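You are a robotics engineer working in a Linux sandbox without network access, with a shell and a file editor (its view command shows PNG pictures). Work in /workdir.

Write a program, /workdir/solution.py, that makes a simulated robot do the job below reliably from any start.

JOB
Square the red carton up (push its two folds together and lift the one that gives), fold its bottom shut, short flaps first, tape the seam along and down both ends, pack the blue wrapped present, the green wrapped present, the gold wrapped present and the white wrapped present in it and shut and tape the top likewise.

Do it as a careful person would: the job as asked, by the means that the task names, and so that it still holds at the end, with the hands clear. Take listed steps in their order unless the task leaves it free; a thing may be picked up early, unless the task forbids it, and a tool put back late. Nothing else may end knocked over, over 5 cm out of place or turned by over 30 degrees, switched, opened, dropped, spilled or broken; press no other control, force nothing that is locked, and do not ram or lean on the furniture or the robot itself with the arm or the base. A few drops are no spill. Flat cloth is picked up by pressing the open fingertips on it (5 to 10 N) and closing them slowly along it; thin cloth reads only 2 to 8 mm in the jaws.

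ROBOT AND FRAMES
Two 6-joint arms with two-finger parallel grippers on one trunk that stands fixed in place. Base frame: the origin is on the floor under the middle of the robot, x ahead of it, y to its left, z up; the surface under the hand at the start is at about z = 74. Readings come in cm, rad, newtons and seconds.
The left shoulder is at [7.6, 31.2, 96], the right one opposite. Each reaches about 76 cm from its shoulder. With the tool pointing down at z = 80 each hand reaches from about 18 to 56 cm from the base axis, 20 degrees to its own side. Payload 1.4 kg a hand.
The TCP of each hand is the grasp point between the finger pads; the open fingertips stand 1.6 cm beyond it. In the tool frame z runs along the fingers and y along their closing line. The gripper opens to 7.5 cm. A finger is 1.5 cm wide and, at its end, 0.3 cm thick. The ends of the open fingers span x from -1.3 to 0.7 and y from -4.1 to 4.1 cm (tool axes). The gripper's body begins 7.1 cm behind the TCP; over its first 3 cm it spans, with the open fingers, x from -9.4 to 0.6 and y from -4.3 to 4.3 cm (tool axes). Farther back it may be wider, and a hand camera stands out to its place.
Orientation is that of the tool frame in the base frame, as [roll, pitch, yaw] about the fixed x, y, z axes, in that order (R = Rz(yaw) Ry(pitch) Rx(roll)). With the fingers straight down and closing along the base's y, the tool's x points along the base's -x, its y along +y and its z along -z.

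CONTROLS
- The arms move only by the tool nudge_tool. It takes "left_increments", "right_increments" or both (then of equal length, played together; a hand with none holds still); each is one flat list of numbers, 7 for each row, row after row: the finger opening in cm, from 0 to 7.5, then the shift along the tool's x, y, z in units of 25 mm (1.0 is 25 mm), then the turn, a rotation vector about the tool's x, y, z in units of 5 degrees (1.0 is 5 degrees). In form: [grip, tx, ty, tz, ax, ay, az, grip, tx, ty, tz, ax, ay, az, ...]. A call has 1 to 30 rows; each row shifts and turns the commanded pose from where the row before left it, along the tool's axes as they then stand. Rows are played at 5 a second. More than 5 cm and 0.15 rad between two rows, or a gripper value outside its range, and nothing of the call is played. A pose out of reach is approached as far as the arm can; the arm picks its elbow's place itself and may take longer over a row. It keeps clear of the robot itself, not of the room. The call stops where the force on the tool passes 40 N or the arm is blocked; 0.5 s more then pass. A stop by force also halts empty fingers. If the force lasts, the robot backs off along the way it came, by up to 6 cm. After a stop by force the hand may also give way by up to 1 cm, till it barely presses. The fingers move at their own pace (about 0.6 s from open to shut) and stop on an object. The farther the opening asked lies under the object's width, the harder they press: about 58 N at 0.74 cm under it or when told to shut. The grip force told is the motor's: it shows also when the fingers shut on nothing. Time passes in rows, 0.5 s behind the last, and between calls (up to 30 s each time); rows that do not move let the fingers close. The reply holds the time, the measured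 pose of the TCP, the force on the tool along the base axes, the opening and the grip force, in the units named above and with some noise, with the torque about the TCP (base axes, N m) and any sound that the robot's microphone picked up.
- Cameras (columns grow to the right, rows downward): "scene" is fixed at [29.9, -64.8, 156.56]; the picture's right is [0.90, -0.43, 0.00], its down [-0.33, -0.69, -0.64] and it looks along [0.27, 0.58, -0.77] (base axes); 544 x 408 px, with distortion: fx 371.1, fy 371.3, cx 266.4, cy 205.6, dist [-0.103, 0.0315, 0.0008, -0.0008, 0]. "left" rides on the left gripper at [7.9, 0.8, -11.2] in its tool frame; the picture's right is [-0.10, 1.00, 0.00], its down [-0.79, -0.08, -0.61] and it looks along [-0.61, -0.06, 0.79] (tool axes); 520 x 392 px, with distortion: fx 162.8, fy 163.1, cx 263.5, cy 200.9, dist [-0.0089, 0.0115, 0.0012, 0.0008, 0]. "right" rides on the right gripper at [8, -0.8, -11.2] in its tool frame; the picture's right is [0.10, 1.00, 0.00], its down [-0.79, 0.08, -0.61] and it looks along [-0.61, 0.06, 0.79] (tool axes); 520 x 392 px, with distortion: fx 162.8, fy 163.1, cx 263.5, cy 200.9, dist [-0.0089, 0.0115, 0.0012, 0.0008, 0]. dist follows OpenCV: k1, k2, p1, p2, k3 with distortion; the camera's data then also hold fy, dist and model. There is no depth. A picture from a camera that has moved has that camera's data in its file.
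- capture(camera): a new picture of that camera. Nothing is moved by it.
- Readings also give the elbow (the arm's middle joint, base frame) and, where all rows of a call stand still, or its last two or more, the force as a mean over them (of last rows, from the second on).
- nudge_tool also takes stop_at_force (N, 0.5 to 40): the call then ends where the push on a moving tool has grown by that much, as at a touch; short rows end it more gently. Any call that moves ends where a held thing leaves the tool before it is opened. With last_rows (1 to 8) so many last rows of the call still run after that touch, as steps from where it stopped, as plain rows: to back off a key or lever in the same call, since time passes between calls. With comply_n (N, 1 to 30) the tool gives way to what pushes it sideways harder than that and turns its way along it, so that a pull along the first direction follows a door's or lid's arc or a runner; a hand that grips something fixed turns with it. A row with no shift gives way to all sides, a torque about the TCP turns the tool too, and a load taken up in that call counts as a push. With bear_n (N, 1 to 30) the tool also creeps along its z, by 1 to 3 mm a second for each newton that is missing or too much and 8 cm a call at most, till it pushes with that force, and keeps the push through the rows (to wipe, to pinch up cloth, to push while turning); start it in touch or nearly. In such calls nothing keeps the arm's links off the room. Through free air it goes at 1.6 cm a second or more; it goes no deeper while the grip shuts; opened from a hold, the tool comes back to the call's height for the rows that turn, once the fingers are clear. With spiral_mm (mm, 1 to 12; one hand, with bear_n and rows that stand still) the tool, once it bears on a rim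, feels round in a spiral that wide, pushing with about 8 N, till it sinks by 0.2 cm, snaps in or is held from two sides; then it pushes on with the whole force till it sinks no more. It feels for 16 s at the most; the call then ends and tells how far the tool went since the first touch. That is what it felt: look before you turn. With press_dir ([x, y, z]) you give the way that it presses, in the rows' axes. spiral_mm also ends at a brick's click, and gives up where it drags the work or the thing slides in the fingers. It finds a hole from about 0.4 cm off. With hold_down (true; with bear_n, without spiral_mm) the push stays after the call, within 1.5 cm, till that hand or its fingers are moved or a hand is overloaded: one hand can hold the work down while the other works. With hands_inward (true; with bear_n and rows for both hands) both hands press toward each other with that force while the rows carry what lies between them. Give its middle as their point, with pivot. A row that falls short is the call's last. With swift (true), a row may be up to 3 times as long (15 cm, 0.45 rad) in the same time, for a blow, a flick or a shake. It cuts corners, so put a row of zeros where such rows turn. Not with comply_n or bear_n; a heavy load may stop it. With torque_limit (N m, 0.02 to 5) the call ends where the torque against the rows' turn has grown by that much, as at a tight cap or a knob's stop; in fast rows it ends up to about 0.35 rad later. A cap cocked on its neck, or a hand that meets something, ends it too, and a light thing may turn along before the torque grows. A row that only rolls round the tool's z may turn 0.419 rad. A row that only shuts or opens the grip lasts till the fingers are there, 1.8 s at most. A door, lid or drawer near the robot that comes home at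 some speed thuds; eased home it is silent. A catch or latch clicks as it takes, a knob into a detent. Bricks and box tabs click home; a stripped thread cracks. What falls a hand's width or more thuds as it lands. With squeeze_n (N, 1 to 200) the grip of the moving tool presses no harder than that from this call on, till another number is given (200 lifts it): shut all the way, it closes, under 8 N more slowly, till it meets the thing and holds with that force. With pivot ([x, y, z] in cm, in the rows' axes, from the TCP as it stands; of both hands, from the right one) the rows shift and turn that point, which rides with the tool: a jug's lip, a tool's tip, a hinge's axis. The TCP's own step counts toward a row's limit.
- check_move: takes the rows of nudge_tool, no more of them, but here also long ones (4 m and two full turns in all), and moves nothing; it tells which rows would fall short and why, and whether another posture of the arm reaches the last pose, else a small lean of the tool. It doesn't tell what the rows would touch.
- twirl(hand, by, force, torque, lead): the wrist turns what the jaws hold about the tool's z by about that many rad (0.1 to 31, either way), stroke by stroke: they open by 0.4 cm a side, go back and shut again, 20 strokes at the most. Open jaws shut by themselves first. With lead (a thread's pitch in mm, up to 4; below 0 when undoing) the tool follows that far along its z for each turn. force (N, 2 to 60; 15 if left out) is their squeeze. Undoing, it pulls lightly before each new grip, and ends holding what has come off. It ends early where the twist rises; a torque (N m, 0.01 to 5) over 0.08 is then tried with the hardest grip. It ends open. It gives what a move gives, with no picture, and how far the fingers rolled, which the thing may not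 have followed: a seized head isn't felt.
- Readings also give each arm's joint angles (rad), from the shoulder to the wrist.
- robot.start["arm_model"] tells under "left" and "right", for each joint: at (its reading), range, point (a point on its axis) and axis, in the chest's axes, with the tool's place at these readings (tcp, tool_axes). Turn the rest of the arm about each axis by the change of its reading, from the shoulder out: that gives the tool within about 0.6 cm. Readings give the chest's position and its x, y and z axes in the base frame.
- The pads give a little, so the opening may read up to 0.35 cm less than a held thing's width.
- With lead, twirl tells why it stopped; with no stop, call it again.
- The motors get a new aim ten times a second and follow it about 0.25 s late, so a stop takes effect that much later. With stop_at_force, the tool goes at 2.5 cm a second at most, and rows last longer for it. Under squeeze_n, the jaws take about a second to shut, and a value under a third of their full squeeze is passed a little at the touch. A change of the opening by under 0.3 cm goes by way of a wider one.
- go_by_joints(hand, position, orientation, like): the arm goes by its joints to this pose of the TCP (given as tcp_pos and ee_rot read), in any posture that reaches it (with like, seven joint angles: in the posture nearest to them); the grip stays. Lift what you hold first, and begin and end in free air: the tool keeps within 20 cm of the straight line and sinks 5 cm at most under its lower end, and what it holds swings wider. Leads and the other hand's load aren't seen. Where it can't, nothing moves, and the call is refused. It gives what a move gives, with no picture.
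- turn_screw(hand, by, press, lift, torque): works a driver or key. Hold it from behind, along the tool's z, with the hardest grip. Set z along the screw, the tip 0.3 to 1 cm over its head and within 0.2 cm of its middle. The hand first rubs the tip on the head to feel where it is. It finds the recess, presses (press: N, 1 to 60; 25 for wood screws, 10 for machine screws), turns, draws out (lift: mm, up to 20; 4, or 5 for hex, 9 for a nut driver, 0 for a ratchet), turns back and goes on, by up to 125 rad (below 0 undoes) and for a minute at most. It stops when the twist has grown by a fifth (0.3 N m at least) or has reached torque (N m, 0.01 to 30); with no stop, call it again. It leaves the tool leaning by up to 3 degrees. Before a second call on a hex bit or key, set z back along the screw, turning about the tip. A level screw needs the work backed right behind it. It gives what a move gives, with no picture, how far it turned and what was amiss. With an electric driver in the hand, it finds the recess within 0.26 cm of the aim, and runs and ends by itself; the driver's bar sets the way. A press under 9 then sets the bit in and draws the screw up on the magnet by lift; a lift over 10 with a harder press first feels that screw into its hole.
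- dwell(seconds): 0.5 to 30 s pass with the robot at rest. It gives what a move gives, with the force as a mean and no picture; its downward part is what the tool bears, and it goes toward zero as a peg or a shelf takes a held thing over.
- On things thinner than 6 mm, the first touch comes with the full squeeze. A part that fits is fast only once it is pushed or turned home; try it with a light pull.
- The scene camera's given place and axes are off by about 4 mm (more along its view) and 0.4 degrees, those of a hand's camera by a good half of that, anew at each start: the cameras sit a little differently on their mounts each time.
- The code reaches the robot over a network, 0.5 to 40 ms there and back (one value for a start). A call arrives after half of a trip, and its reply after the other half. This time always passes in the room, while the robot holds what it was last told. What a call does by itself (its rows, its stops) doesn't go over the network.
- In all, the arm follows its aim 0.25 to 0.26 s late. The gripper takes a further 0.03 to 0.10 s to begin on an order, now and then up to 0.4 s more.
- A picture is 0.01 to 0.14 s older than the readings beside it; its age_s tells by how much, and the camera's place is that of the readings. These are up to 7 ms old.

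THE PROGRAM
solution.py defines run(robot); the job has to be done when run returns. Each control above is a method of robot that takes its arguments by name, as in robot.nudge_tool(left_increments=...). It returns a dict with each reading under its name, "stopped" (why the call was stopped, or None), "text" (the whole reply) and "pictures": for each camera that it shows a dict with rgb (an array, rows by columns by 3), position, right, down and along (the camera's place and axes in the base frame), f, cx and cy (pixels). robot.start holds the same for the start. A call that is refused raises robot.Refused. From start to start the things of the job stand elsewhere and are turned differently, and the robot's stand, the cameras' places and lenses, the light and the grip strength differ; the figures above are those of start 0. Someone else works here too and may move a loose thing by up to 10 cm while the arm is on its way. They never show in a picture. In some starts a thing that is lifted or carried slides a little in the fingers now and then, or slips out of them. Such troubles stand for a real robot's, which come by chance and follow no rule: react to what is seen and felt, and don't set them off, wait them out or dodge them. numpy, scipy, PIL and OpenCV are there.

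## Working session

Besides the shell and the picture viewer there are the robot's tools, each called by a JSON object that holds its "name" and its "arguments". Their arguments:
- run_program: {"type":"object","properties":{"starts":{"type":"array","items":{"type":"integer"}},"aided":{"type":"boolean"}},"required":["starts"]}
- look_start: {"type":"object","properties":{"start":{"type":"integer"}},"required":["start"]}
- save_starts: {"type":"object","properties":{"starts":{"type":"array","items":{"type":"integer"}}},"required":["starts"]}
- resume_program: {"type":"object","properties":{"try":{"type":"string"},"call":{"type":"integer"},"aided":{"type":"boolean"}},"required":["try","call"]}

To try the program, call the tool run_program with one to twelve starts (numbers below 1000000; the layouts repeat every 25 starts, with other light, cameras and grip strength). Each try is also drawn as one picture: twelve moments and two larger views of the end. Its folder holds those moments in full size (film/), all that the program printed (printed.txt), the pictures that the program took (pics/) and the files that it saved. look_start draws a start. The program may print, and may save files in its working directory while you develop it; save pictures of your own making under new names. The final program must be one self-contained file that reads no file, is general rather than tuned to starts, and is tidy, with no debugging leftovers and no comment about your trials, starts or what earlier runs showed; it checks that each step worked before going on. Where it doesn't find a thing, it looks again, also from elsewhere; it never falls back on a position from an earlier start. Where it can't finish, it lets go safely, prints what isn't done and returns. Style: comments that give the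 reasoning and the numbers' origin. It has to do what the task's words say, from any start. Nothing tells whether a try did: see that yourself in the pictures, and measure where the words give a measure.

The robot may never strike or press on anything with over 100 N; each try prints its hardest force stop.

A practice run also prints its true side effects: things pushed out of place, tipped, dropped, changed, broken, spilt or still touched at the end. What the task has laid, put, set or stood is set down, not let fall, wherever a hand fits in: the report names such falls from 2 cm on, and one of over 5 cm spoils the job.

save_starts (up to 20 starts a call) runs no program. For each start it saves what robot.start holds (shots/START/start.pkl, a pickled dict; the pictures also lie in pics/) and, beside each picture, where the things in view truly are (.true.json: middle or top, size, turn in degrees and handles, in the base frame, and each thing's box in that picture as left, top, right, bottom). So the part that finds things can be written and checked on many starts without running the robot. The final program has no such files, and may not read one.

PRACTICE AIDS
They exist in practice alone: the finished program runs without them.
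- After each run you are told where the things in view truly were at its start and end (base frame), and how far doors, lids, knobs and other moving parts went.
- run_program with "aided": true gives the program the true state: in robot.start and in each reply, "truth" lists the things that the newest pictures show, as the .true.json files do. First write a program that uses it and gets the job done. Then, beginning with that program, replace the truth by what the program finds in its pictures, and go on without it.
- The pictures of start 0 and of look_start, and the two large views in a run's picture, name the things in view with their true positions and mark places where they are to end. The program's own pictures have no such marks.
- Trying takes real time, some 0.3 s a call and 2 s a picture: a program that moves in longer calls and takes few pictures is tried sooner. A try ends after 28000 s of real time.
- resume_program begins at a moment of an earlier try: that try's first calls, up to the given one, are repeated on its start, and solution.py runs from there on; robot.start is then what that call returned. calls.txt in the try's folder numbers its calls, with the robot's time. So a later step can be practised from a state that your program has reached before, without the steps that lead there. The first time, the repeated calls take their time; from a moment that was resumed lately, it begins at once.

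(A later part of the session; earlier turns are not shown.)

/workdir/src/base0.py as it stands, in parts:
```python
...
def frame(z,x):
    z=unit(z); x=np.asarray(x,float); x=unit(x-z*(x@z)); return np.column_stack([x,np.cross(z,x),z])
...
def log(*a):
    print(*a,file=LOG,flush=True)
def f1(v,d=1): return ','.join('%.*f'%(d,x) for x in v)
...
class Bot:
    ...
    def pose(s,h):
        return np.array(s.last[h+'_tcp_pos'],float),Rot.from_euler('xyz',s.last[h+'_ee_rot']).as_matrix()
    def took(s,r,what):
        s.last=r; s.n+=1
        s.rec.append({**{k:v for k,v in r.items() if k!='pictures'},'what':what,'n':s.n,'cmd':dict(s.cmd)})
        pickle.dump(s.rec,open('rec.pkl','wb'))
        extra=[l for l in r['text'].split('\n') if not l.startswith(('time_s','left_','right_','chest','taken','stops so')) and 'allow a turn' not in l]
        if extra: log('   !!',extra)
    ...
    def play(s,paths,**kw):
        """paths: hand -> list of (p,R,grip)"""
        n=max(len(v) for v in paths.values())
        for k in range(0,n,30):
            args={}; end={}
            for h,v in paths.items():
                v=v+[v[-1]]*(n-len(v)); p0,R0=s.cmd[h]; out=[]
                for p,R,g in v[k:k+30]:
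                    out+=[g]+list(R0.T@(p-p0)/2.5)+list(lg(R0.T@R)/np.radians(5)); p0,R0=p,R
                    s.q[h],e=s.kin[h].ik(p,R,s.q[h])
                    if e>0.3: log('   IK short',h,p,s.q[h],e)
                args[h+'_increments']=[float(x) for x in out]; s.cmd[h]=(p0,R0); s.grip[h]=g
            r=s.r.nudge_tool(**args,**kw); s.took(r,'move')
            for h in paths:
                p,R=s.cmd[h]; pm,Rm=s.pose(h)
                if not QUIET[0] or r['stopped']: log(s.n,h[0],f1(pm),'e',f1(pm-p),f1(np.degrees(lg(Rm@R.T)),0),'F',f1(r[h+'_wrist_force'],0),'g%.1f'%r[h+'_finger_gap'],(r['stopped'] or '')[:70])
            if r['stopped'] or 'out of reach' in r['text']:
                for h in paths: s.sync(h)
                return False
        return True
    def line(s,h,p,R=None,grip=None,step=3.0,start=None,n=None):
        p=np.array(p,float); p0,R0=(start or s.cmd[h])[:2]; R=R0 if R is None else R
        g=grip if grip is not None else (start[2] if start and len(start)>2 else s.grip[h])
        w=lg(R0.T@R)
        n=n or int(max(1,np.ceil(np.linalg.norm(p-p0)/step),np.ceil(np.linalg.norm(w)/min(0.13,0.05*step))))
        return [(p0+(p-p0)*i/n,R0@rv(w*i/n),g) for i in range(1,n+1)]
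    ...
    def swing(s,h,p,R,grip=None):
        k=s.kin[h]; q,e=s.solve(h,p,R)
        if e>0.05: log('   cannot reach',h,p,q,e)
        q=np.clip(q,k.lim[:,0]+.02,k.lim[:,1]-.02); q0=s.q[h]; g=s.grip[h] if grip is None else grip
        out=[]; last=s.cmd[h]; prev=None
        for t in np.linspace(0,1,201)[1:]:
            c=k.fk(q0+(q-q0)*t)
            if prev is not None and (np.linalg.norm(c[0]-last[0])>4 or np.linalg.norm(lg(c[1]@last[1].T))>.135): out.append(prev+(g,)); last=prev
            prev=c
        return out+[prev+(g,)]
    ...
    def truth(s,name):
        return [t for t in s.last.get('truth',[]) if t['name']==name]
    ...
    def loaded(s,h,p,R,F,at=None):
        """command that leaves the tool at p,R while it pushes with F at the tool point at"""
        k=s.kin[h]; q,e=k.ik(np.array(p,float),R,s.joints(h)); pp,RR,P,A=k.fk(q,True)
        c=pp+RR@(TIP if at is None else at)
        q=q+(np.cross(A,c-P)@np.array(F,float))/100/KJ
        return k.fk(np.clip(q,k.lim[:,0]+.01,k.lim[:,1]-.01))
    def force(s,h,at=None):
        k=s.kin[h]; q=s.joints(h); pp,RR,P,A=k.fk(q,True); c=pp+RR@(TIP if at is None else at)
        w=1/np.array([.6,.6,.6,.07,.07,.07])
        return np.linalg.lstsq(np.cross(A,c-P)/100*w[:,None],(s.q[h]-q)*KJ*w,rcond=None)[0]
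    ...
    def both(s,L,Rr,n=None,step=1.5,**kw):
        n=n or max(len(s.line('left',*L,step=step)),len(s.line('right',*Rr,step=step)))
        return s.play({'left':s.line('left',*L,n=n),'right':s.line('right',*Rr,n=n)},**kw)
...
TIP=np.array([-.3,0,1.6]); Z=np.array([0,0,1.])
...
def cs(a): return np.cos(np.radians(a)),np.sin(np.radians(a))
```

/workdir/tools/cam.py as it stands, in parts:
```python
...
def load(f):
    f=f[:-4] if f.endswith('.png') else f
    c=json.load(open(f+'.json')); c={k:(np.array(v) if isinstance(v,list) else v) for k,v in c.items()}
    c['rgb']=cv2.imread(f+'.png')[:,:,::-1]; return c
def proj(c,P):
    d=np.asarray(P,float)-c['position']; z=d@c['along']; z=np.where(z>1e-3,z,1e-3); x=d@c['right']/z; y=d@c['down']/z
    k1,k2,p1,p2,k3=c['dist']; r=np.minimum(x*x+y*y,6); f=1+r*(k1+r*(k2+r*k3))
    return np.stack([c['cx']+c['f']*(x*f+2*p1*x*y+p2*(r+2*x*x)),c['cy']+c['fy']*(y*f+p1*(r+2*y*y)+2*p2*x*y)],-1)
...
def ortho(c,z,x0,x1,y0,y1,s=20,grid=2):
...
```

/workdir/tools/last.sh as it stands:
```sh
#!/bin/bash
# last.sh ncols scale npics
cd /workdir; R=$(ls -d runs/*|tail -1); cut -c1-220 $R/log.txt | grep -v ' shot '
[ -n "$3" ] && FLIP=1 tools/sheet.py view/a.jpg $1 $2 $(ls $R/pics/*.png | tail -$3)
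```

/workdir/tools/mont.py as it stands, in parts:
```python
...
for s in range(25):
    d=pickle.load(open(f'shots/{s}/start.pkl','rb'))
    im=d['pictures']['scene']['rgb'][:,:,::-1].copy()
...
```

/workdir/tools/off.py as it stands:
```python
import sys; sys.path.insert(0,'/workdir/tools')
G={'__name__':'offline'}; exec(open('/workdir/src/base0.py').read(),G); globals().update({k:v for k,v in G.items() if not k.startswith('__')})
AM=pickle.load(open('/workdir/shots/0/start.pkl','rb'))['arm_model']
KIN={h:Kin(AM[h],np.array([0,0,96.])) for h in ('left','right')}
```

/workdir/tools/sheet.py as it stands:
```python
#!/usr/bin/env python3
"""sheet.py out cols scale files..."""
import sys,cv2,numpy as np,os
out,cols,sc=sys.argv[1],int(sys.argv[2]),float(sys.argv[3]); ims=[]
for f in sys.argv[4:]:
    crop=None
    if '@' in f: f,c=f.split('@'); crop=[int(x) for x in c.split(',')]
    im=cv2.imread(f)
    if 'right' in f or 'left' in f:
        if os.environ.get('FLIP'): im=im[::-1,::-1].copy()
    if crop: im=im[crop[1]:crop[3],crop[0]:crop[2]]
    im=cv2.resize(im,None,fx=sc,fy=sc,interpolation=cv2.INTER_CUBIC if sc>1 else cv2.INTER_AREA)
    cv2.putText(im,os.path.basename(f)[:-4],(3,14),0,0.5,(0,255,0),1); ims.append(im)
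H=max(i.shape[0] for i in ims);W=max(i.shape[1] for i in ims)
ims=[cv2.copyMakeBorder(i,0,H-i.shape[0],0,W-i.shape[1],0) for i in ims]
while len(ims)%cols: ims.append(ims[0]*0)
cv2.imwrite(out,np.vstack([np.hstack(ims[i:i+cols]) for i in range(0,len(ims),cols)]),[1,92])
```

```bash
cd /workdir; tools/last.sh | sed -z 's/\n    B/ B/g'
```

```text
-- 1.2 1.2 0 0 B ('41.6,-10.3,74.2', -83.0, 0) bw178.0 lw2.0
   cannot reach right [ 44.79 -39.54  81.01] [-0.47  1.35  0.58  1.54  0.83 -0.77] 5.944854716737956
   IK short right [ 46.32 -40.31  76.23] [-0.47  1.42  0.6   1.54  0.83 -0.77] 0.6814902126114996
   IK short right [ 45.55 -39.93  75.37] [-0.47  1.45  0.6   1.54  0.83 -0.77] 1.1791309245828347
   IK short right [ 44.79 -39.54  74.51] [-0.47  1.48  0.59  1.54  0.83 -0.77] 1.7308565691317186
   !! ['right hand out of reach, approached as far as the arm can: row 5 (row 5: joint 4 at its end (1 is at the shoulder); short by 1.0 cm and 0.052 rad)']
table 0.25640081353218136 0.3988453861707342
   IK short right [ 44.79 -39.54  75.41] [-0.47  1.46  0.61  1.54  0.83 -0.77] 2.061252964749873
   !! ['right hand out of reach, approached as far as the arm can: row 1 (row 1: joint 4 at its end (1 is at the shoulder); short by 0.4 cm and 0.035 rad)']
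   !! ['the right forearm leant on something, up to 7 N']
4 5 0 -0.2,-0.5,0.4 0.6,-1.4,0.2 | 0.8,0.1,0.6 -0.8,3.5,-1.8 B ('41.5,-10.8,74.2', -82.0, 0) bw178.0 lw2.0
5 12 0 -0.3,-0.6,0.5 1.1,-7.5,0.3 | 0.9,0.3,0.5 0.0,9.5,-2.8 B ('41.5,-10.8,74.2', -82.0, 0) bw178.0 lw2.0
6 20 0 -1.0,-1.1,0.9 2.7,-14.8,-0.3 | 2.0,0.5,0.3 -0.1,16.1,-3.9 B ('41.3,-11.0,74.3', -79.0, 1) bw178.0 lw2.0
7 28 0 -2.0,-1.7,1.2 4.5,-21.5,0.6 | 3.7,0.6,0.3 -0.9,22.0,-5.0 B ('41.0,-11.4,74.4', -75.0, 1) bw178.0 lw2.0
8 28 1 -2.2,-1.9,1.2 4.5,-20.7,1.1 | 4.5,0.7,0.4 -2.7,20.1,-2.4 B ('41.1,-11.5,74.4', -74.0, 1) bw178.0 lw2.0
9 28 2 -2.5,-2.2,1.2 4.5,-19.3,2.0 | 5.5,0.8,0.4 -4.1,18.3,-0.3 B ('41.2,-11.8,74.4', -72.0, 1) bw178.0 lw2.0
10 28 4 -2.8,-2.5,1.2 4.7,-17.8,2.8 | 6.4,0.9,2.0 -5.1,17.0,0.6 B ('41.3,-12.0,74.5', -69.0, 1) bw172.3 lw7.7
11 10 0 -2.2,-1.3,0.4 3.3,-3.3,1.1 | 3.2,0.4,0.3 -3.8,7.0,-0.9 B ('40.8,-11.4,74.2', -75.0, 0) bw178.0 lw2.0
12 0 0 -1.2,-0.5,0.2 1.3,4.2,-0.1 | 0.3,-0.3,0.2 -0.4,0.1,0.5 B ('40.6,-11.2,74.2', -80.0, 0) bw178.0 lw2.0
   IK short right [ 44.76 -38.93  76.49] [-0.46  1.39  0.7   1.54  0.83 -0.75] 0.9587459100301722
   IK short right [ 44.79 -39.28  77.62] [-0.46  1.39  0.66  1.54  0.83 -0.76] 2.3975015088299134
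   IK short right [ 44.82 -39.63  78.75] [-0.47  1.39  0.6   1.54  0.83 -0.77] 4.137840163686618
   IK short right [ 44.85 -39.98  79.88] [-0.47  1.41  0.51  1.54  0.84 -0.78] 6.524295497800711
   IK short right [ 44.88 -40.34  81.01] [-0.48  1.47  0.31  1.54  0.84 -0.78] 10.698250477654229
   !! ['right hand out of reach, approached as far as the arm can: row 1 (row 1: joint 4 at its end (1 is at the shoulder); short by 0.9 cm and 0.0 rad)']
-- 1.2 1.2 0 0.5 B ('40.5,-11.1,74.2', -80.0, 0) bw178.0 lw2.0
   cannot reach right [ 45.21 -40.13  81.01] [-0.46  1.49  0.28  1.54  0.86 -0.81] 7.737299449630027
   IK short right [ 51.02 -43.01  77.32] [-0.46  1.52  0.26  1.54  0.86 -0.81] 1.1972720302808302
   IK short right [ 49.86 -42.44  76.76] [-0.46  1.54  0.26  1.54  0.86 -0.81] 2.555593110054803
   IK short right [ 48.7  -41.86  76.2 ] [-0.46  1.59  0.2   1.54  0.86 -0.81] 2.411618732324523
   IK short right [ 47.53 -41.29  75.64] [-0.46  1.63  0.16  1.54  0.86 -0.81] 4.145935978781835
   IK short right [ 46.37 -40.71  75.07] [-0.46  1.63  0.24  1.54  0.86 -0.82] 2.933890044240495
   IK short right [ 45.21 -40.13  74.51] [-0.46  1.66  0.21  1.54  0.86 -0.82] 4.02221365958799
   !! ['right hand out of reach, approached as far as the arm can: row 2 (row 2: joint 4 at its end (1 is at the shoulder); short by 0.5 cm and 0.035 rad)']
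table 4.107047745043033 1.9003101711194148
   IK short right [ 48.95 -41.95  77.07] [-0.46  1.5   0.35  1.54  0.85 -0.81] 2.3286351094166817
   IK short right [ 48.02 -41.49  77.15] [-0.46  1.54  0.28  1.54  0.85 -0.81] 4.94868255015732
   IK short right [ 47.08 -41.04  77.24] [-0.46  1.49  0.38  1.54  0.86 -0.81] 7.420764640530634
   IK short right [ 46.15 -40.59  77.32] [-0.46  1.58  0.24  1.54  0.86 -0.82] 4.917344221085009
   IK short right [ 45.21 -40.13  77.41] [-0.46  1.46  0.47  1.54  0.86 -0.81] 10.76556661325171
   !! ['right hand out of reach, approached as far as the arm can: row 1 (row 1: joint 4 at its end (1 is at the shoulder); short by 0.4 cm and 0.035 rad)']
17 5 0 0.2,-1.0,4.9 -0.1,0.3,0.7 | 5.9,-0.9,0.2 0.9,0.8,-1.0 B ('40.5,-11.1,74.2', -80.0, 0) bw178.0 lw2.0
18 12 0 0.7,-2.6,6.7 0.3,-0.7,0.3 | 6.5,2.1,0.3 0.9,0.4,-0.3 B ('40.4,-10.9,74.2', -80.0, 0) bw178.0 lw2.0
19 20 0 0.9,-5.0,9.3 -0.2,0.4,0.7 | 6.8,5.2,0.4 -0.5,0.5,0.8 B ('39.3,-8.7,74.2', -74.0, 0) bw178.0 lw2.0
20 28 0 0.8,-7.1,12.1 -0.2,1.1,0.9 | 7.1,8.2,0.8 -1.5,0.4,1.3 B ('38.4,-6.2,74.2', -71.0, 0) bw178.0 lw2.0
21 28 1 0.8,-7.1,12.0 -0.2,1.2,1.0 | 7.9,8.4,2.3 1.0,0.6,-0.6 B ('38.4,-5.9,74.2', -71.0, 0) bw178.0 lw2.0
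22 28 2 0.8,-7.1,12.0 -0.2,1.2,1.0 | 8.5,8.3,2.9 0.8,-0.3,0.2 B ('38.4,-5.9,74.2', -71.0, 0) bw178.0 lw2.0
23 28 4 0.8,-7.1,12.1 -0.2,1.1,0.9 | 9.0,8.3,5.7 1.3,-0.2,0.3 B ('38.4,-5.9,74.2', -71.0, 0) bw178.0 lw2.0
24 10 0 0.7,-2.7,6.7 0.0,1.2,0.3 | 6.5,1.8,0.4 -0.3,-0.5,0.3 B ('38.4,-5.9,74.2', -71.0, 0) bw178.0 lw2.0
25 0 0 -0.1,0.2,3.6 0.1,1.5,0.9 | 5.9,-1.9,0.3 -0.9,-1.5,-0.1 B ('38.4,-5.9,74.2', -71.0, 0) bw178.0 lw2.0
   IK short right [ 49.56 -41.58  75.88] [-0.45  1.56  0.26  1.54  0.85 -0.8 ] 2.5473522701938016
   IK short right [ 48.72 -41.45  76.91] [-0.46  1.49  0.37  1.54  0.85 -0.81] 5.2611292392974365
   IK short right [ 47.88 -41.32  77.93] [-0.46  1.44  0.43  1.54  0.85 -0.81] 8.043324300471712
   IK short right [ 47.04 -41.18  78.96] [-0.47  1.4   0.49  1.54  0.86 -0.81] 8.897043218566694
   IK short right [ 46.19 -41.05  79.98] [-0.47  1.4   0.48  1.54  0.86 -0.82] 10.960599345870873
   IK short right [ 45.35 -40.92  81.01] [-0.48  1.54  0.16  1.54  0.86 -0.83] 8.930627919702587
   !! ['right hand out of reach, approached as far as the arm can: row 1 (row 1: joint 4 at its end (1 is at the shoulder); short by 0.5 cm and 0.017 rad)']
-- 1.2 1.2 0 0.8 B ('38.4,-5.9,74.2', -71.0, 0) bw178.0 lw2.0
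   cannot reach right [ 47.6  -33.84  81.01] [-0.3   1.56  0.12  1.54  0.85 -0.8 ] 8.707152923580095
   IK short right [ 53.27 -35.55  76.9 ] [-0.3   1.58  0.15  1.54  0.85 -0.8 ] 0.4680835986900112
   IK short right [ 52.14 -35.21  76.42] [-0.3   1.6   0.15  1.54  0.85 -0.8 ] 0.7115861974186665
   IK short right [ 51.   -34.87  75.94] [-0.3   1.62  0.15  1.54  0.85 -0.8 ] 1.5022778797049954
   IK short right [ 49.87 -34.53  75.46] [-0.3   1.64  0.15  1.54  0.85 -0.8 ] 2.6729975970251028
   IK short right [ 48.73 -34.18  74.99] [-0.3   1.66  0.15  1.54  0.85 -0.8 ] 3.905505384058425
   IK short right [ 47.6  -33.84  74.51] [-0.3   1.68  0.15  1.54  0.85 -0.8 ] 5.148091026322591
   !! ['right hand out of reach, approached as far as the arm can: row 2 (row 2: joint 4 at its end (1 is at the shoulder); short by 0.5 cm and 0.035 rad)']
table 4.700907523085547 2.0642698017640697
   IK short right [ 52.65 -35.57  77.28] [-0.3   1.51  0.27  1.54  0.86 -0.8 ] 1.4943118652177805
   IK short right [ 51.64 -35.22  77.4 ] [-0.3   1.44  0.44  1.54  0.86 -0.8 ] 3.8658794699378927
   IK short right [ 50.63 -34.88  77.52] [-0.3   1.44  0.44  1.52  0.86 -0.8 ] 5.9741872517561685
   IK short right [ 49.62 -34.53  77.64] [-0.3   1.45  0.44  1.52  0.86 -0.8 ] 7.544745521000209
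   IK short right [ 48.61 -34.19  77.76] [-0.3   1.46  0.44  1.51  0.85 -0.8 ] 9.111030531883264
   IK short right [ 47.6  -33.84  77.87] [-0.3   1.47  0.44  1.51  0.85 -0.8 ] 10.672324259188827
   !! ['right hand out of reach, approached as far as the arm can: row 2 (row 2: joint 4 at its end (1 is at the shoulder); short by 0.8 cm and 0.07 rad)']
30 5 0 0.6,-0.7,5.5 -0.3,0.4,0.0 | 2.9,0.9,1.7 0.1,0.4,-0.0 B ('38.4,-5.9,74.2', -71.0, 0) bw178.0 lw2.0
31 12 0 1.7,-2.2,7.5 -0.3,0.3,0.3 | 2.8,3.6,1.7 -0.3,0.1,0.7 B ('38.4,-5.9,74.2', -71.0, 0) bw178.0 lw2.0
32 20 0 3.0,-4.0,10.5 0.0,-0.8,-0.0 | 5.9,6.6,1.0 -0.4,1.0,-0.9 B ('37.5,-6.3,74.6', -64.0, 2) bw178.0 lw2.0
33 28 0 3.6,-5.9,13.5 -0.4,0.3,0.4 | 2.6,9.4,2.6 0.5,0.4,0.1 B ('37.5,-5.4,74.2', -67.0, 0) bw178.0 lw2.0
34 28 1 3.6,-5.9,13.5 -0.3,0.2,0.2 | 6.1,9.8,2.3 -0.5,0.7,0.1 B ('37.5,-5.4,74.2', -67.0, 0) bw178.0 lw2.0
35 28 2 3.6,-5.9,13.5 -0.3,0.2,0.2 | 3.9,9.9,4.8 0.8,-0.5,-0.1 B ('37.5,-5.4,74.2', -67.0, 0) bw178.0 lw2.0
36 28 4 3.6,-5.9,13.5 -0.3,0.2,0.2 | 8.6,10.1,6.1 0.6,1.1,-0.5 B ('37.5,-5.4,74.2', -67.0, 0) bw178.0 lw2.0
37 10 0 1.8,-2.2,7.5 -0.8,2.7,1.0 | 2.9,3.1,2.1 -0.0,-0.1,-0.3 B ('37.5,-5.4,74.2', -67.0, 0) bw178.0 lw2.0
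38 0 0 -0.2,0.4,4.2 -0.5,1.4,0.5 | 2.9,-0.6,1.6 0.3,-0.5,0.0 B ('37.5,-5.4,74.2', -67.0, 0) bw178.0 lw2.0
   IK short right [ 49.36 -33.84  77.72] [-0.29  1.56  0.23  1.54  0.85 -0.78] 4.46883661691969
   IK short right [ 48.86 -34.09  78.82] [-0.3   1.6   0.11  1.54  0.85 -0.79] 4.854439412827599
   IK short right [ 48.36 -34.34  79.91] [-0.3   1.58  0.11  1.54  0.85 -0.8 ] 7.027329946585748
   IK short right [ 47.86 -34.6   81.01] [-0.31  1.56  0.11  1.54  0.86 -0.81] 9.383647078460836
   !! ['right hand out of reach, approached as far as the arm can: row 1 (row 1: joint 4 at its end (1 is at the shoulder); short by 1.1 cm and 0.052 rad)']
-- 0.5 0.5 0 0 B ('37.5,-5.4,74.2', -67.0, 0) bw178.0 lw2.0
table 1.4210183059630168 0.1176608369125205
43 5 0 1.8,-1.8,3.5 1.2,-3.6,-4.5 | -1.5,1.7,0.5 -0.1,1.0,0.1 B ('36.8,-3.6,74.2', -68.0, 0) bw178.0 lw2.0
44 12 0 4.0,-5.0,6.7 1.3,-3.4,-3.0 | -3.7,5.3,2.1 -0.5,1.3,-1.0 B ('35.7,-1.8,74.2', -68.0, 0) bw178.0 lw2.0
45 20 0 6.4,-8.9,11.6 1.1,-3.0,-1.4 | -6.0,8.7,4.1 -0.6,1.9,-1.5 B ('35.7,-1.8,74.2', -68.0, 0) bw178.0 lw2.0
46 28 0 7.8,-11.6,16.7 1.0,-3.2,-1.1 | -8.0,11.9,6.3 -0.6,2.1,-1.6 B ('35.7,-1.8,74.2', -68.0, 0) bw178.0 lw2.0
47 28 1 7.6,-11.7,16.7 0.8,-2.5,-0.8 | -8.1,11.9,6.8 0.0,0.9,-0.4 B ('35.7,-1.8,74.2', -68.0, 0) bw178.0 lw2.0
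48 28 2 7.6,-11.7,16.7 0.8,-2.5,-0.8 | -8.0,11.9,7.8 0.1,0.7,-0.2 B ('35.7,-1.8,74.2', -68.0, 0) bw178.0 lw2.0
49 28 4 7.6,-11.7,16.7 0.8,-2.5,-0.8 | -7.0,12.0,8.9 0.3,0.0,0.4 B ('35.7,-1.8,74.2', -68.0, 0) bw178.0 lw2.0
50 10 0 3.4,-4.8,6.1 0.5,-1.6,-2.4 | -3.2,4.6,2.0 -0.6,0.7,-1.3 B ('35.7,-1.8,74.2', -68.0, 0) bw178.0 lw2.0
51 0 0 -0.4,0.2,1.6 0.5,-1.4,-3.2 | 0.0,-0.1,0.4 0.3,0.2,-0.7 B ('35.7,-1.8,74.2', -68.0, 0) bw178.0 lw2.0
-- 0.1 0.1 0 0 B ('35.7,-1.8,74.2', -68.0, 0) bw178.0 lw2.0
table 3.3938157634806316 -0.012174464927269923
56 3.0 0 1.0,-1.3,4.2 0.0,-0.9,-2.5 | -0.6,0.7,0.1 -0.2,1.2,-0.5 B ('35.3,-1.1,74.2', -68.0, 0) bw178.0 lw2.0
57 7.199999999999999 0 3.1,-4.0,5.3 0.1,-0.6,-1.1 | -1.9,2.6,0.3 -0.4,1.4,-1.6 B ('34.3,0.9,74.2', -69.0, 0) bw178.0 lw2.0
58 12.0 0 4.8,-6.9,6.9 -0.1,-0.3,0.4 | -3.8,4.8,0.5 -0.5,1.9,-1.5 B ('33.3,3.4,74.2', -71.0, 0) bw178.0 lw2.0
59 16.8 0 6.8,-9.7,9.5 0.2,-1.1,-1.1 | -5.6,7.0,0.9 -0.6,1.9,-1.4 B ('32.3,5.8,74.2', -72.0, 0) bw178.0 lw2.0
60 16.8 1 6.7,-9.8,9.5 0.0,-0.7,-0.6 | -6.1,7.1,1.6 0.2,1.3,0.4 B ('32.2,5.9,74.2', -73.0, 0) bw178.0 lw2.0
61 16.8 2 6.7,-9.8,9.5 0.0,-0.7,-0.6 | -5.8,7.1,2.6 0.2,1.3,0.4 B ('32.2,5.9,74.2', -73.0, 0) bw178.0 lw2.0
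62 16.8 4 6.7,-9.8,9.5 0.0,-0.7,-0.6 | -5.6,7.4,4.8 0.3,1.0,-0.3 B ('32.2,5.9,74.2', -73.0, 0) bw178.0 lw2.0
63 6.0 0 2.7,-3.7,5.3 0.2,-0.7,-2.6 | -1.9,2.7,0.4 0.1,0.4,-1.9 B ('32.2,5.9,74.2', -73.0, 0) bw178.0 lw2.0
64 0.0 0 -0.3,0.3,3.6 -0.1,-0.2,-2.3 | 0.0,-0.0,0.2 0.3,0.2,-1.2 B ('32.2,5.9,74.2', -73.0, 0) bw178.0 lw2.0
```

```bash
cd /workdir; python3 - <<'E'
import sys; sys.path.insert(0,'tools')
from cam import *
import pickle
ims=[]
for s in range(25):
    c=pickle.load(open(f'shots/{s}/start.pkl','rb'))['pictures']['scene']
    im=ortho(c,74.5,15,100,-75,42,s=3.2,grid=0)
    for x in range(20,100,20): cv2.line(im,(0,int((100-x)*3.2)),(400,int((100-x)*3.2)),(255,255,0),1); 
    for y in range(-60,42,30): cv2.line(im,(int((42-y)*3.2),0),(int((42-y)*3.2),400),(255,255,0),1)
    cv2.putText(im,str(s),(5,20),0,0.7,(0,255,0),2); ims.append(im)
cv2.imwrite('view/a.jpg',np.vstack([np.hstack(ims[i:i+5]) for i in range(0,25,5)]))
E
```

```text
(no output)
```

View /workdir/view/a.jpg

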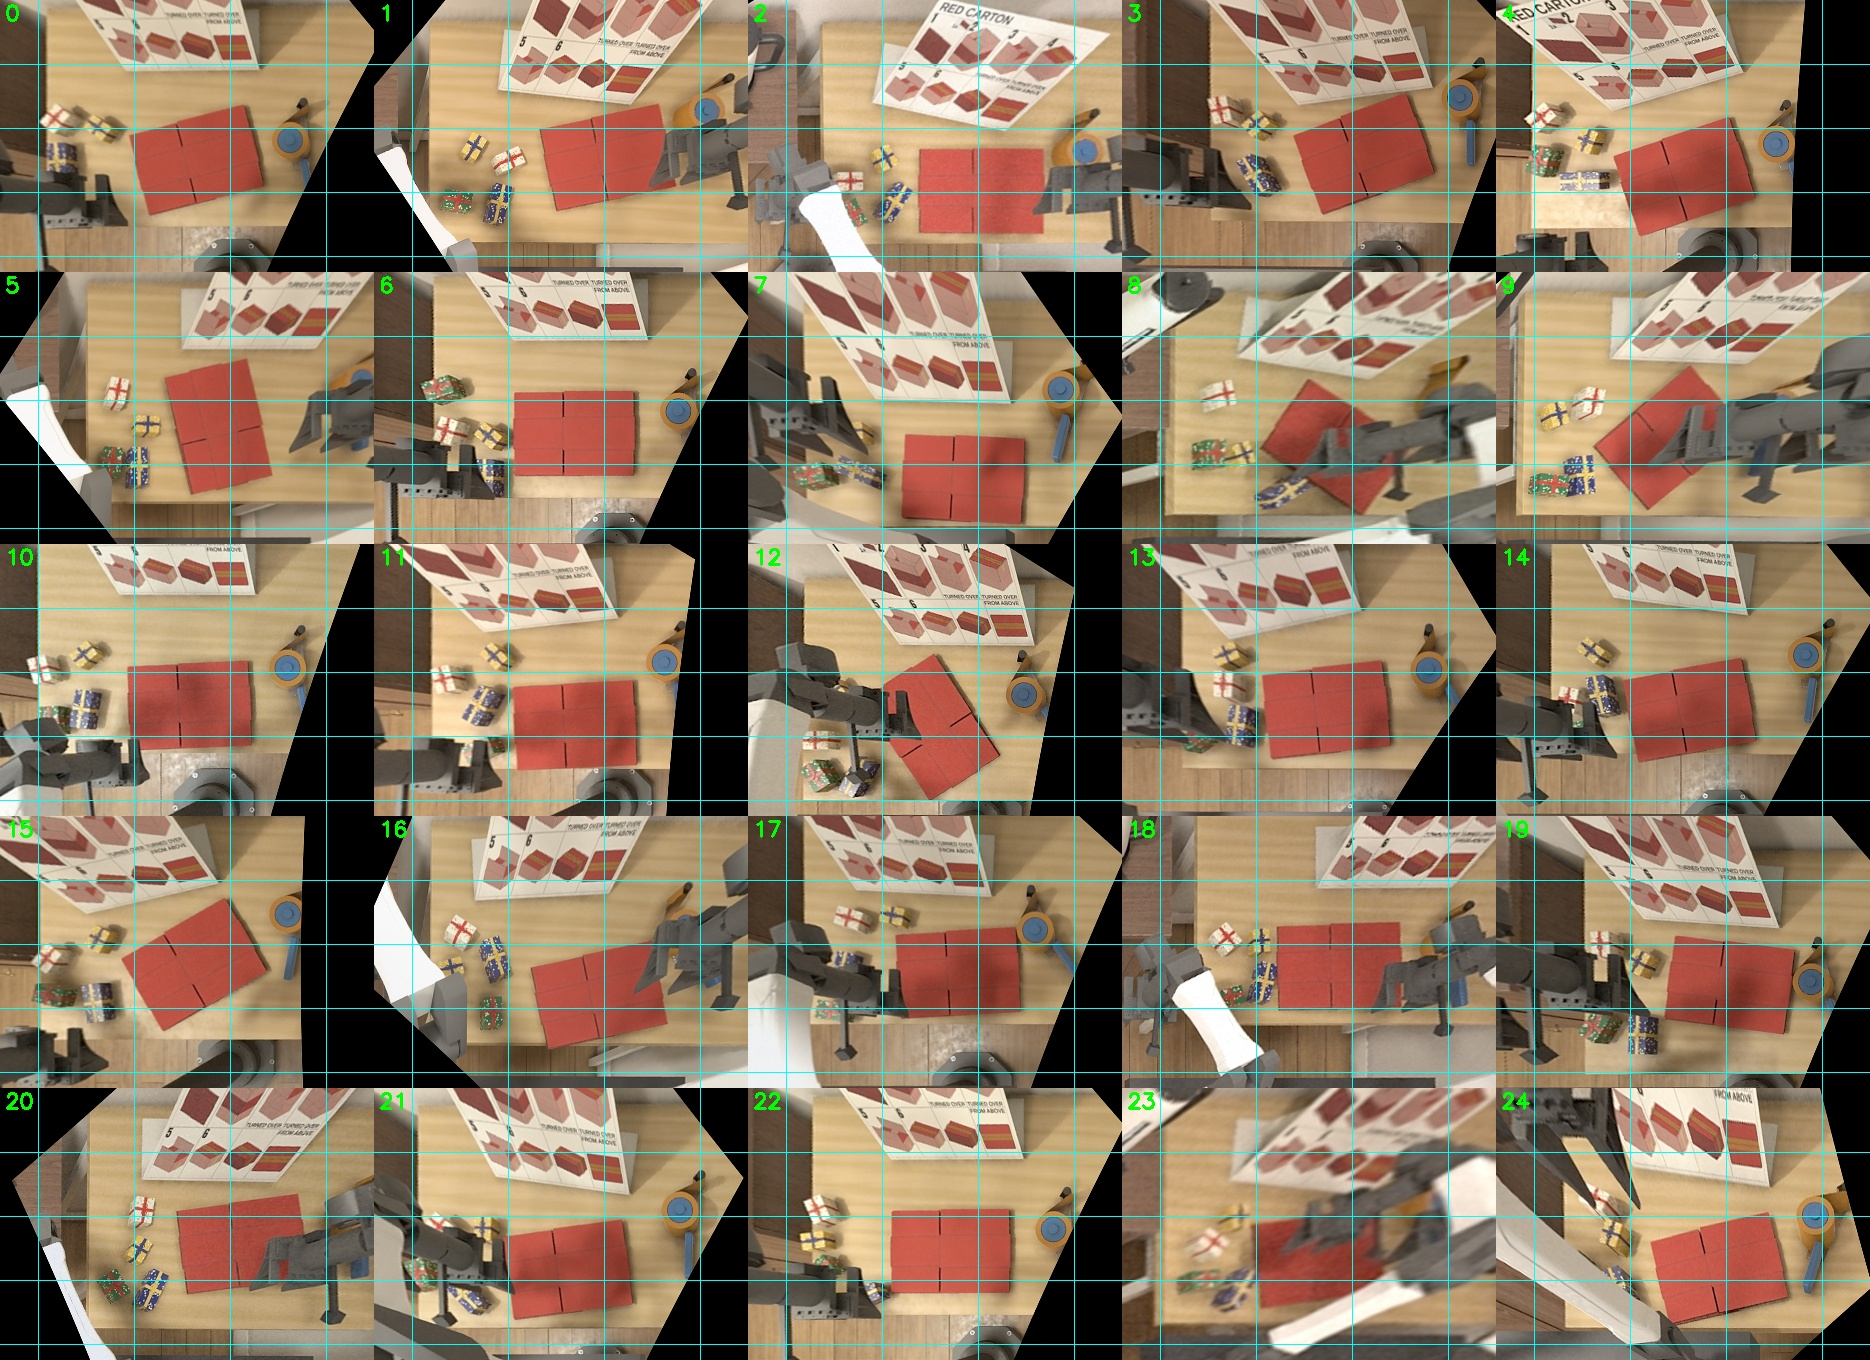

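```bash
cd /workdir; python3 - <<'E'
import sys; sys.path.insert(0,'tools')
from cam import *
from off import *
r=pickle.load(open('runs/006_start0/rec.pkl','rb'))
def pl(c,o,a,b,ra,rb,s):
    A,B=np.meshgrid(np.arange(*ra,1/s),np.arange(*rb,1/s))
    uv=proj(c,o+A[...,None]*a+B[...,None]*b).astype(np.float32)
    im=cv2.remap(np.ascontiguousarray(c['rgb'][:,:,::-1]),uv[...,0],uv[...,1],cv2.INTER_CUBIC); im=(255*(im/255.)**0.5).astype(np.uint8)
    for x in range(int(ra[0]),int(ra[1]),2):
        cv2.putText(im,str(x),(int((x-ra[0])*s),12),0,.4,(0,255,255))
        for y in range(int(rb[0]),int(rb[1]),2): cv2.circle(im,(int((x-ra[0])*s),int((y-rb[0])*s)),1,(0,255,255),-1)
    for y in range(int(rb[0]),int(rb[1]),2): cv2.putText(im,str(y),(0,int((y-rb[0])*s)),0,.4,(0,255,255))
    return im
ims=[]
for n,f,y in[(22,'026',1.2),(20,'024',0)]:
    x=[x for x in r if x['n']==n][0]; p=np.array(x['right_tcp_pos']); R=Rot.from_euler('xyz',x['right_ee_rot']).as_matrix()
    ims.append(pl(load(f'runs/006_start0/pics/{f}_left'),p+y*R[:,1],R[:,0],R[:,2],(-16,12),(-30,4),22))
# own view, fingers shut, on the plane x=0.7
x=[x for x in pickle.load(open('runs/008_start21/rec.pkl','rb')) if x['n']==7][0]; p=np.array(x['right_tcp_pos']); R=Rot.from_euler('xyz',x['right_ee_rot']).as_matrix()
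ims.append(pl(load('runs/008_start21/pics/007_right'),p+.6*R[:,0],R[:,1],R[:,2],(-6,6),(-14,3),44))
cv2.imwrite('view/a.jpg',np.hstack(ims))
E
```

```text
(no output)
```

View /workdir/view/a.jpg

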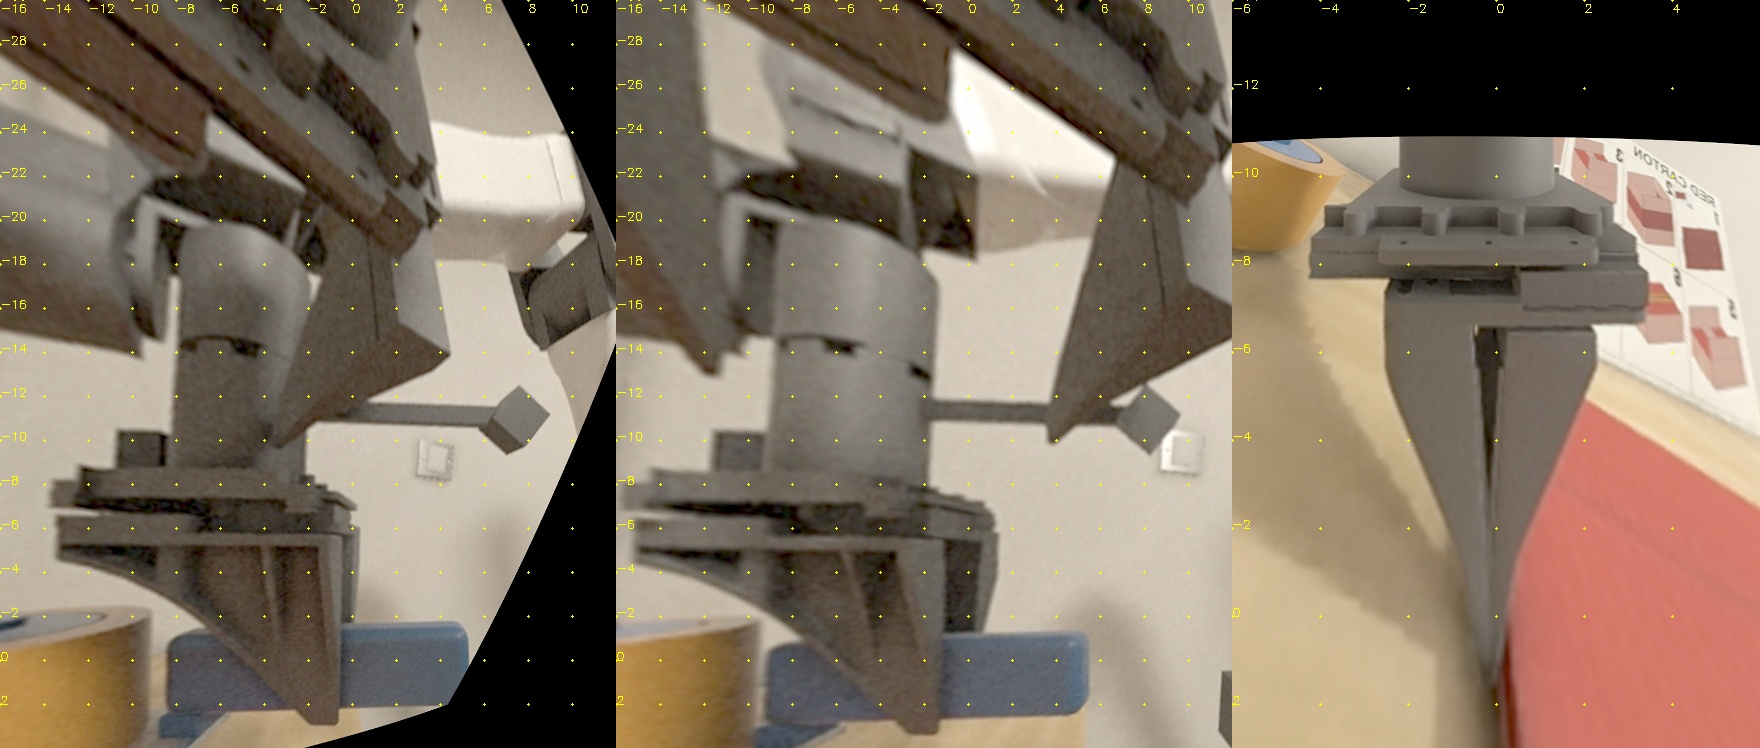

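```bash
cd /workdir; python3 - <<'E'
s=open('src/base0.py').read()
s=s.replace("if e>0.3: log('   IK short',h,p,s.q[h],e)","if e>0.4: raise RuntimeError('IK short %s %s %s %.1f'%(h,p,s.q[h],e))")
s=s.replace("if e>0.05: log('   cannot reach',h,p,q,e)","if e>0.4: raise RuntimeError('cannot reach %s %s %s %.1f'%(h,p,q,e))")
open('src/base0.py','w').write(s)
E
cat > src/e1.py <<'E'
def run(robot):
    b=Bot(robot); QUIET[0]=True
    for hl,hr in [(.35,.9),(0,.9),(.35,0),(.2,.7),(.55,1.1),(0,0)]:
        T=b.truth('red carton')[0]
        c=np.array(T['centre'][:2]+[74]); e=np.array([*cs(T['yaw']),0]); t=np.cross(Z,e)
        F1=c-11*e; H=c+11*e; F2=c+27*e
        RL=frame(e*.7-Z+0.1*t,-t); RR=frame(-e*.7-Z+0.25*t,-t)
        gl=max(0,hl/.57-.2); gr=max(0,hr/.57-.2)
        aL=TIP+[0,-gl/2-.1,0]; aR=TIP+[0,gr/2+.1,0]
        A=F1+hl*Z-RL@aL; B=F2+hr*Z-RR@aR
        b.play({'left':b.swing('left',A-1.0*e+3*Z,RL,gl),'right':b.swing('right',B+1.0*e+3*Z,RR,gr)})
        b.both((A-e-.7*Z,RL),(B+e-.7*Z,RR))
        zl=b.pose('left')[0][2]-A[2]; zr=b.pose('right')[0][2]-B[2]; log('--',hl,hr,'table %.2f %.2f'%(zl,zr))
        A=A+zl*Z; B=B+zr*Z
        for P,up in [(3,-.3),(8,-.3),(8,2),(12,2),(16,2),(3,-.3)]:
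            b.both(b.loaded('left',A,RL,P*e-1*Z),b.loaded('right',B+up*Z,RR,-P*e))
            T=b.truth('red carton')[0]; W=b.truth('red carton left wall')[0]
            log(b.n,P,up,f1(b.pose('left')[0]-A),f1(b.force('left'),0),'|',f1(b.pose('right')[0]-B),f1(b.force('right'),0),T['tilt'],W['now'])
        b.both((A-1.5*e,RL),(B+1.5*e,RR)); b.both((A-1.5*e+3*Z,RL),(B+1.5*e+3*Z,RR))
E
cat src/base0.py src/e1.py > solution.py
```

```text
(no output)
```

{"name": "run_program", "arguments": {"starts": [21], "aided": true}}

```text
start 21: the program ran to its end; ended at 66 s after 60 calls; force stops 2, the hardest at 40 N; side effects: none; picture: runs/010_start21/film.png
truly, at the start (base frame, cm): red carton middle [41.6, -10.3, 74.2], turned -83.0 degrees; wrapped present middle [34.5, 11.7, 75.9], turned 43.0 degrees; red carton inside top [37.2, -10.9, 82.3], turned -83.0 degrees; wrapped present middle [40.6, 25.3, 76.0], turned 15.0 degrees; wrapped present middle [54.5, 6.0, 75.7], turned -2.0 degrees; wrapped present middle [54.7, 18.6, 76.0], turned 50.0 degrees; red carton left bottom flap middle [32.5, -8.4, 74.8], turned to 0.0 degrees (shut 90.0, open 0.0); red carton front bottom flap middle [32.5, -11.5, 74.2], turned to 0.0 degrees (shut 90.0, open 0.0); red carton left wall middle [41.2, -7.3, 74.8], turned to 2.0 degrees (shut 90.0, open 0.0); red carton back bottom flap middle [34.5, -27.3, 75.1], turned to 0.0 degrees (shut 90.0, open 0.0); red carton back wall middle [43.6, -26.2, 75.1], turned to 178.0 degrees (shut 90.0, open 0.0); red carton left top flap middle [49.9, -6.3, 74.8], turned to 0.0 degrees (shut 90.0, open 0.0); red carton front top flap middle [50.6, -9.2, 74.2], turned to 0.0 degrees (shut 90.0, open 0.0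); red carton back top flap middle [52.6, -25.1, 75.1], turned to 0.0 degrees (shut 90.0, open 0.0)
truly, at the end (base frame, cm): red carton middle [41.1, -3.6, 74.2], turned -88.0 degrees; wrapped present middle [34.5, 12.9, 75.9], turned 41.0 degrees; red carton inside top [36.7, -3.7, 82.3], turned -88.0 degrees; wrapped present middle [40.6, 25.3, 76.0], turned 15.0 degrees; wrapped present middle [55.2, 9.8, 75.7], turned -12.0 degrees; wrapped present middle [54.7, 18.6, 76.0], turned 50.0 degrees; red carton left wall middle [41.0, -0.6, 74.8], turned to 2.0 degrees (shut 90.0, open 0.0); red carton right wall middle [41.7, -22.6, 74.5], turned to 2.0 degrees (shut 90.0, open 0.0); red carton left bottom flap middle [32.3, -0.9, 74.8], turned to -0.1 degrees (shut 90.0, open 0.0); red carton back wall middle [41.6, -19.6, 75.1], turned to 178.0 degrees (shut 90.0, open 0.0); red carton right bottom flap middle [33.0, -22.9, 74.5], turned to 0.1 degrees (shut 90.0, open 0.0); red carton left top flap middle [49.8, -0.3, 74.8], turned to 0.0 degrees (shut 90.0, open 0.0); red carton front bottom flap middle [32.0, -3.9, 74.2], turned to 0.1 degrees (shut 90.0, open 0.0); red carton back bottom flap middle [32.5, -19.9, 75.1], turned to 0.1 degrees (shut 90.0, open 0.0); red carton back top flap middle [50.8, -19.3, 75.1], turned to 0.2 degrees (shut 90.0, open 0.0); red carton front top flap middle [50.3, -3.3, 74.2], turned to 0.1 degrees (shut 90.0, open 0.0)
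truly, parts that move: red carton left bottom flap turns from 90 (shut) to 0 (open) degrees: 0 at the start, -0.1 to 0 on the way, -0.1 at the end; red carton front bottom flap turns from 90 (shut) to 0 (open) degrees: 0 at the start, 0 to 0.1 on the way, 0.1 at the end; red carton left wall turns from 90 (shut) to 0 (open) degrees: 2 at the start, 2 to 9.7 on the way, 2 at the end; red carton back bottom flap turns from 90 (shut) to 0 (open) degrees: 0 at the start, 0 to 0.1 on the way, 0.1 at the end; red carton back wall turns from 90 (shut) to 0 (open) degrees: 178 at the start, 170.3 to 178 on the way, 178 at the end; red carton left top flap turns from 90 (shut) to 0 (open) degrees: 0 at the start, 0 to 0 on the way, 0 at the end; red carton front top flap turns from 90 (shut) to 0 (open) degrees: 0 at the start, 0 to 0.1 on the way, 0.1 at the end; red carton back top flap turns from 90 (shut) to 0 (open) degrees: 0 at the start, 0 to 0.2 on the way, 0.2 at the end
```

```bash
cd /workdir; tools/last.sh
```

```text
   !! ['stopped in row 3 (left hand): the force on the tool passed its limit at 40 N (the readings are from after the stop); the commanded pose is now the measured one']
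2 l 39.6,2.6,75.7 e 0.0,-0.1,1.0 0,-0,-0 F -0,-0,0 g0.4 stopped in row 3 (left hand): the force on the tool passed its limit a
2 r 44.6,-39.7,75.9 e 0.1,-0.0,0.9 -0,0,0 F 1,0,1 g1.4 stopped in row 3 (left hand): the force on the tool passed its limit a
-- 0.35 0.9 table 0.27 0.19
3 3 -0.3 0.1,-0.4,0.4 -0,-2,-1 | -0.3,0.3,-0.1 -0,2,-1 0 2.0
4 8 -0.3 0.2,-0.5,0.5 1,-7,-1 | -0.2,0.5,-0.0 -1,7,-1 0 2.0
5 8 2 0.5,-2.6,1.7 0,-1,0 | -1.6,3.5,2.6 -1,0,2 0 2.0
6 12 2 0.9,-4.3,3.1 -0,-0,0 | -2.2,5.4,3.8 -0,1,0 0 2.0
7 16 2 1.1,-5.8,4.6 0,-1,0 | -2.7,7.0,4.7 -0,1,-1 0 2.0
8 3 -0.3 0.5,-1.7,1.4 0,0,-2 | -0.7,2.2,0.6 -0,-1,-1 2 2.0
   !! ['stopped in row 3 (left hand): the force on the tool passed its limit at 40 N (the readings are from after the stop); the commanded pose is now the measured one']
12 l 39.8,2.2,76.0 e 0.3,-0.2,1.5 -2,-0,-0 F 1,0,0 g0.0 stopped in row 3 (left hand): the force on the tool passed its limit a
12 r 44.6,-39.9,75.9 e 0.1,-0.1,0.9 -0,-1,-0 F 0,-1,-0 g1.4 stopped in row 3 (left hand): the force on the tool passed its limit a
-- 0 0.9 table 0.80 0.21
13 3 -0.3 -0.2,-0.0,-0.1 0,-2,-1 | 0.0,0.2,-0.1 0,2,-1 0 2.0
14 8 -0.3 -0.1,-0.5,0.3 1,-7,-1 | -0.1,0.5,-0.0 -1,7,-1 0 2.0
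15 8 2 -0.2,-1.8,0.8 0,-2,1 | -1.6,3.3,2.6 1,1,1 0 2.0
16 12 2 0.8,-4.4,2.8 -0,1,2 | -2.1,5.3,3.7 0,1,-0 0 2.0
17 16 2 1.0,-5.7,3.9 -0,0,2 | -2.8,7.0,4.6 0,1,-0 0 2.0
18 3 -0.3 0.3,-1.4,0.8 -0,1,0 | -0.7,2.1,0.7 0,-1,-2 1 2.0
-- 0.35 0 table 0.18 0.01
23 3 -0.3 -0.2,-0.5,0.4 0,-2,-1 | -0.1,0.4,0.1 0,2,-2 0 2.0
24 8 -0.3 -0.2,-0.7,0.5 1,-7,-1 | -0.1,0.5,0.2 -1,7,-1 0 2.0
25 8 2 -0.2,-0.7,0.4 1,-7,-1 | -0.1,0.6,1.9 -1,6,1 3 2.0
26 12 2 -0.2,-0.8,0.5 1,-11,-1 | -0.3,0.7,2.2 -1,10,-0 3 2.0
27 16 2 -0.2,-0.9,0.5 2,-14,-1 | -0.3,0.9,2.1 -2,14,0 3 2.0
28 3 -0.3 -0.1,-0.5,0.3 1,-3,-1 | -0.4,0.4,0.0 0,3,-1 0 2.0
-- 0.2 0.7 table 0.19 -0.03
33 3 -0.3 0.1,-0.3,0.5 0,-3,-2 | -0.0,0.2,0.1 0,3,-2 0 2.0
34 8 -0.3 0.1,-0.5,0.6 1,-8,-2 | -0.1,0.4,0.1 -0,7,-2 0 2.0
35 8 2 0.1,-0.5,0.6 1,-8,-2 | -0.1,0.4,2.0 -1,7,-0 3 2.0
36 12 2 0.0,-0.6,0.6 1,-12,-2 | -0.1,0.6,2.1 -1,11,-0 3 2.0
37 16 2 0.1,-0.7,0.7 2,-15,-2 | -0.2,0.8,2.4 -1,15,-1 0 9.7
38 3 -0.3 0.1,-0.4,0.5 1,-3,-2 | -0.1,0.2,0.1 0,3,-1 0 2.1
-- 0.55 1.1 table 0.20 -0.03
43 3 -0.3 0.0,-0.6,0.6 0,-3,-2 | -0.3,0.6,0.1 -0,2,-1 0 2.0
44 8 -0.3 0.3,-2.4,1.2 -0,-1,1 | -1.3,3.2,0.5 -0,1,1 1 2.0
45 8 2 0.2,-2.4,1.2 -0,-0,2 | -1.8,3.4,2.4 0,-0,2 3 2.0
46 12 2 0.6,-3.9,2.4 -0,-0,2 | -2.2,5.0,3.5 0,1,1 5 2.0
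47 16 2 0.7,-5.5,3.6 -0,-0,2 | -2.6,6.4,4.3 -0,2,-0 7 2.0
48 3 -0.3 0.4,-2.0,0.9 -0,3,1 | -0.5,1.5,0.3 0,0,-1 0 2.0
-- 0 0 table 0.31 -0.03
53 3 -0.3 -0.1,-0.2,0.2 0,-3,-1 | -0.1,0.3,0.0 0,3,-1 0 2.0
54 8 -0.3 -0.1,-0.3,0.2 0,-8,-1 | -0.2,0.5,0.1 -0,7,-1 0 2.0
55 8 2 -0.1,-0.3,0.2 0,-8,-1 | -0.3,0.5,1.9 -0,6,0 3 2.0
56 12 2 -0.1,-0.4,0.3 0,-12,-1 | -0.3,0.6,2.1 -0,10,0 3 2.0
57 16 2 -0.1,-0.5,0.3 0,-15,-1 | -0.3,0.7,2.2 -0,14,-0 3 2.0
58 3 -0.3 0.0,-0.1,0.1 0,-3,-1 | -0.1,0.2,0.0 0,3,-1 0 2.0
```

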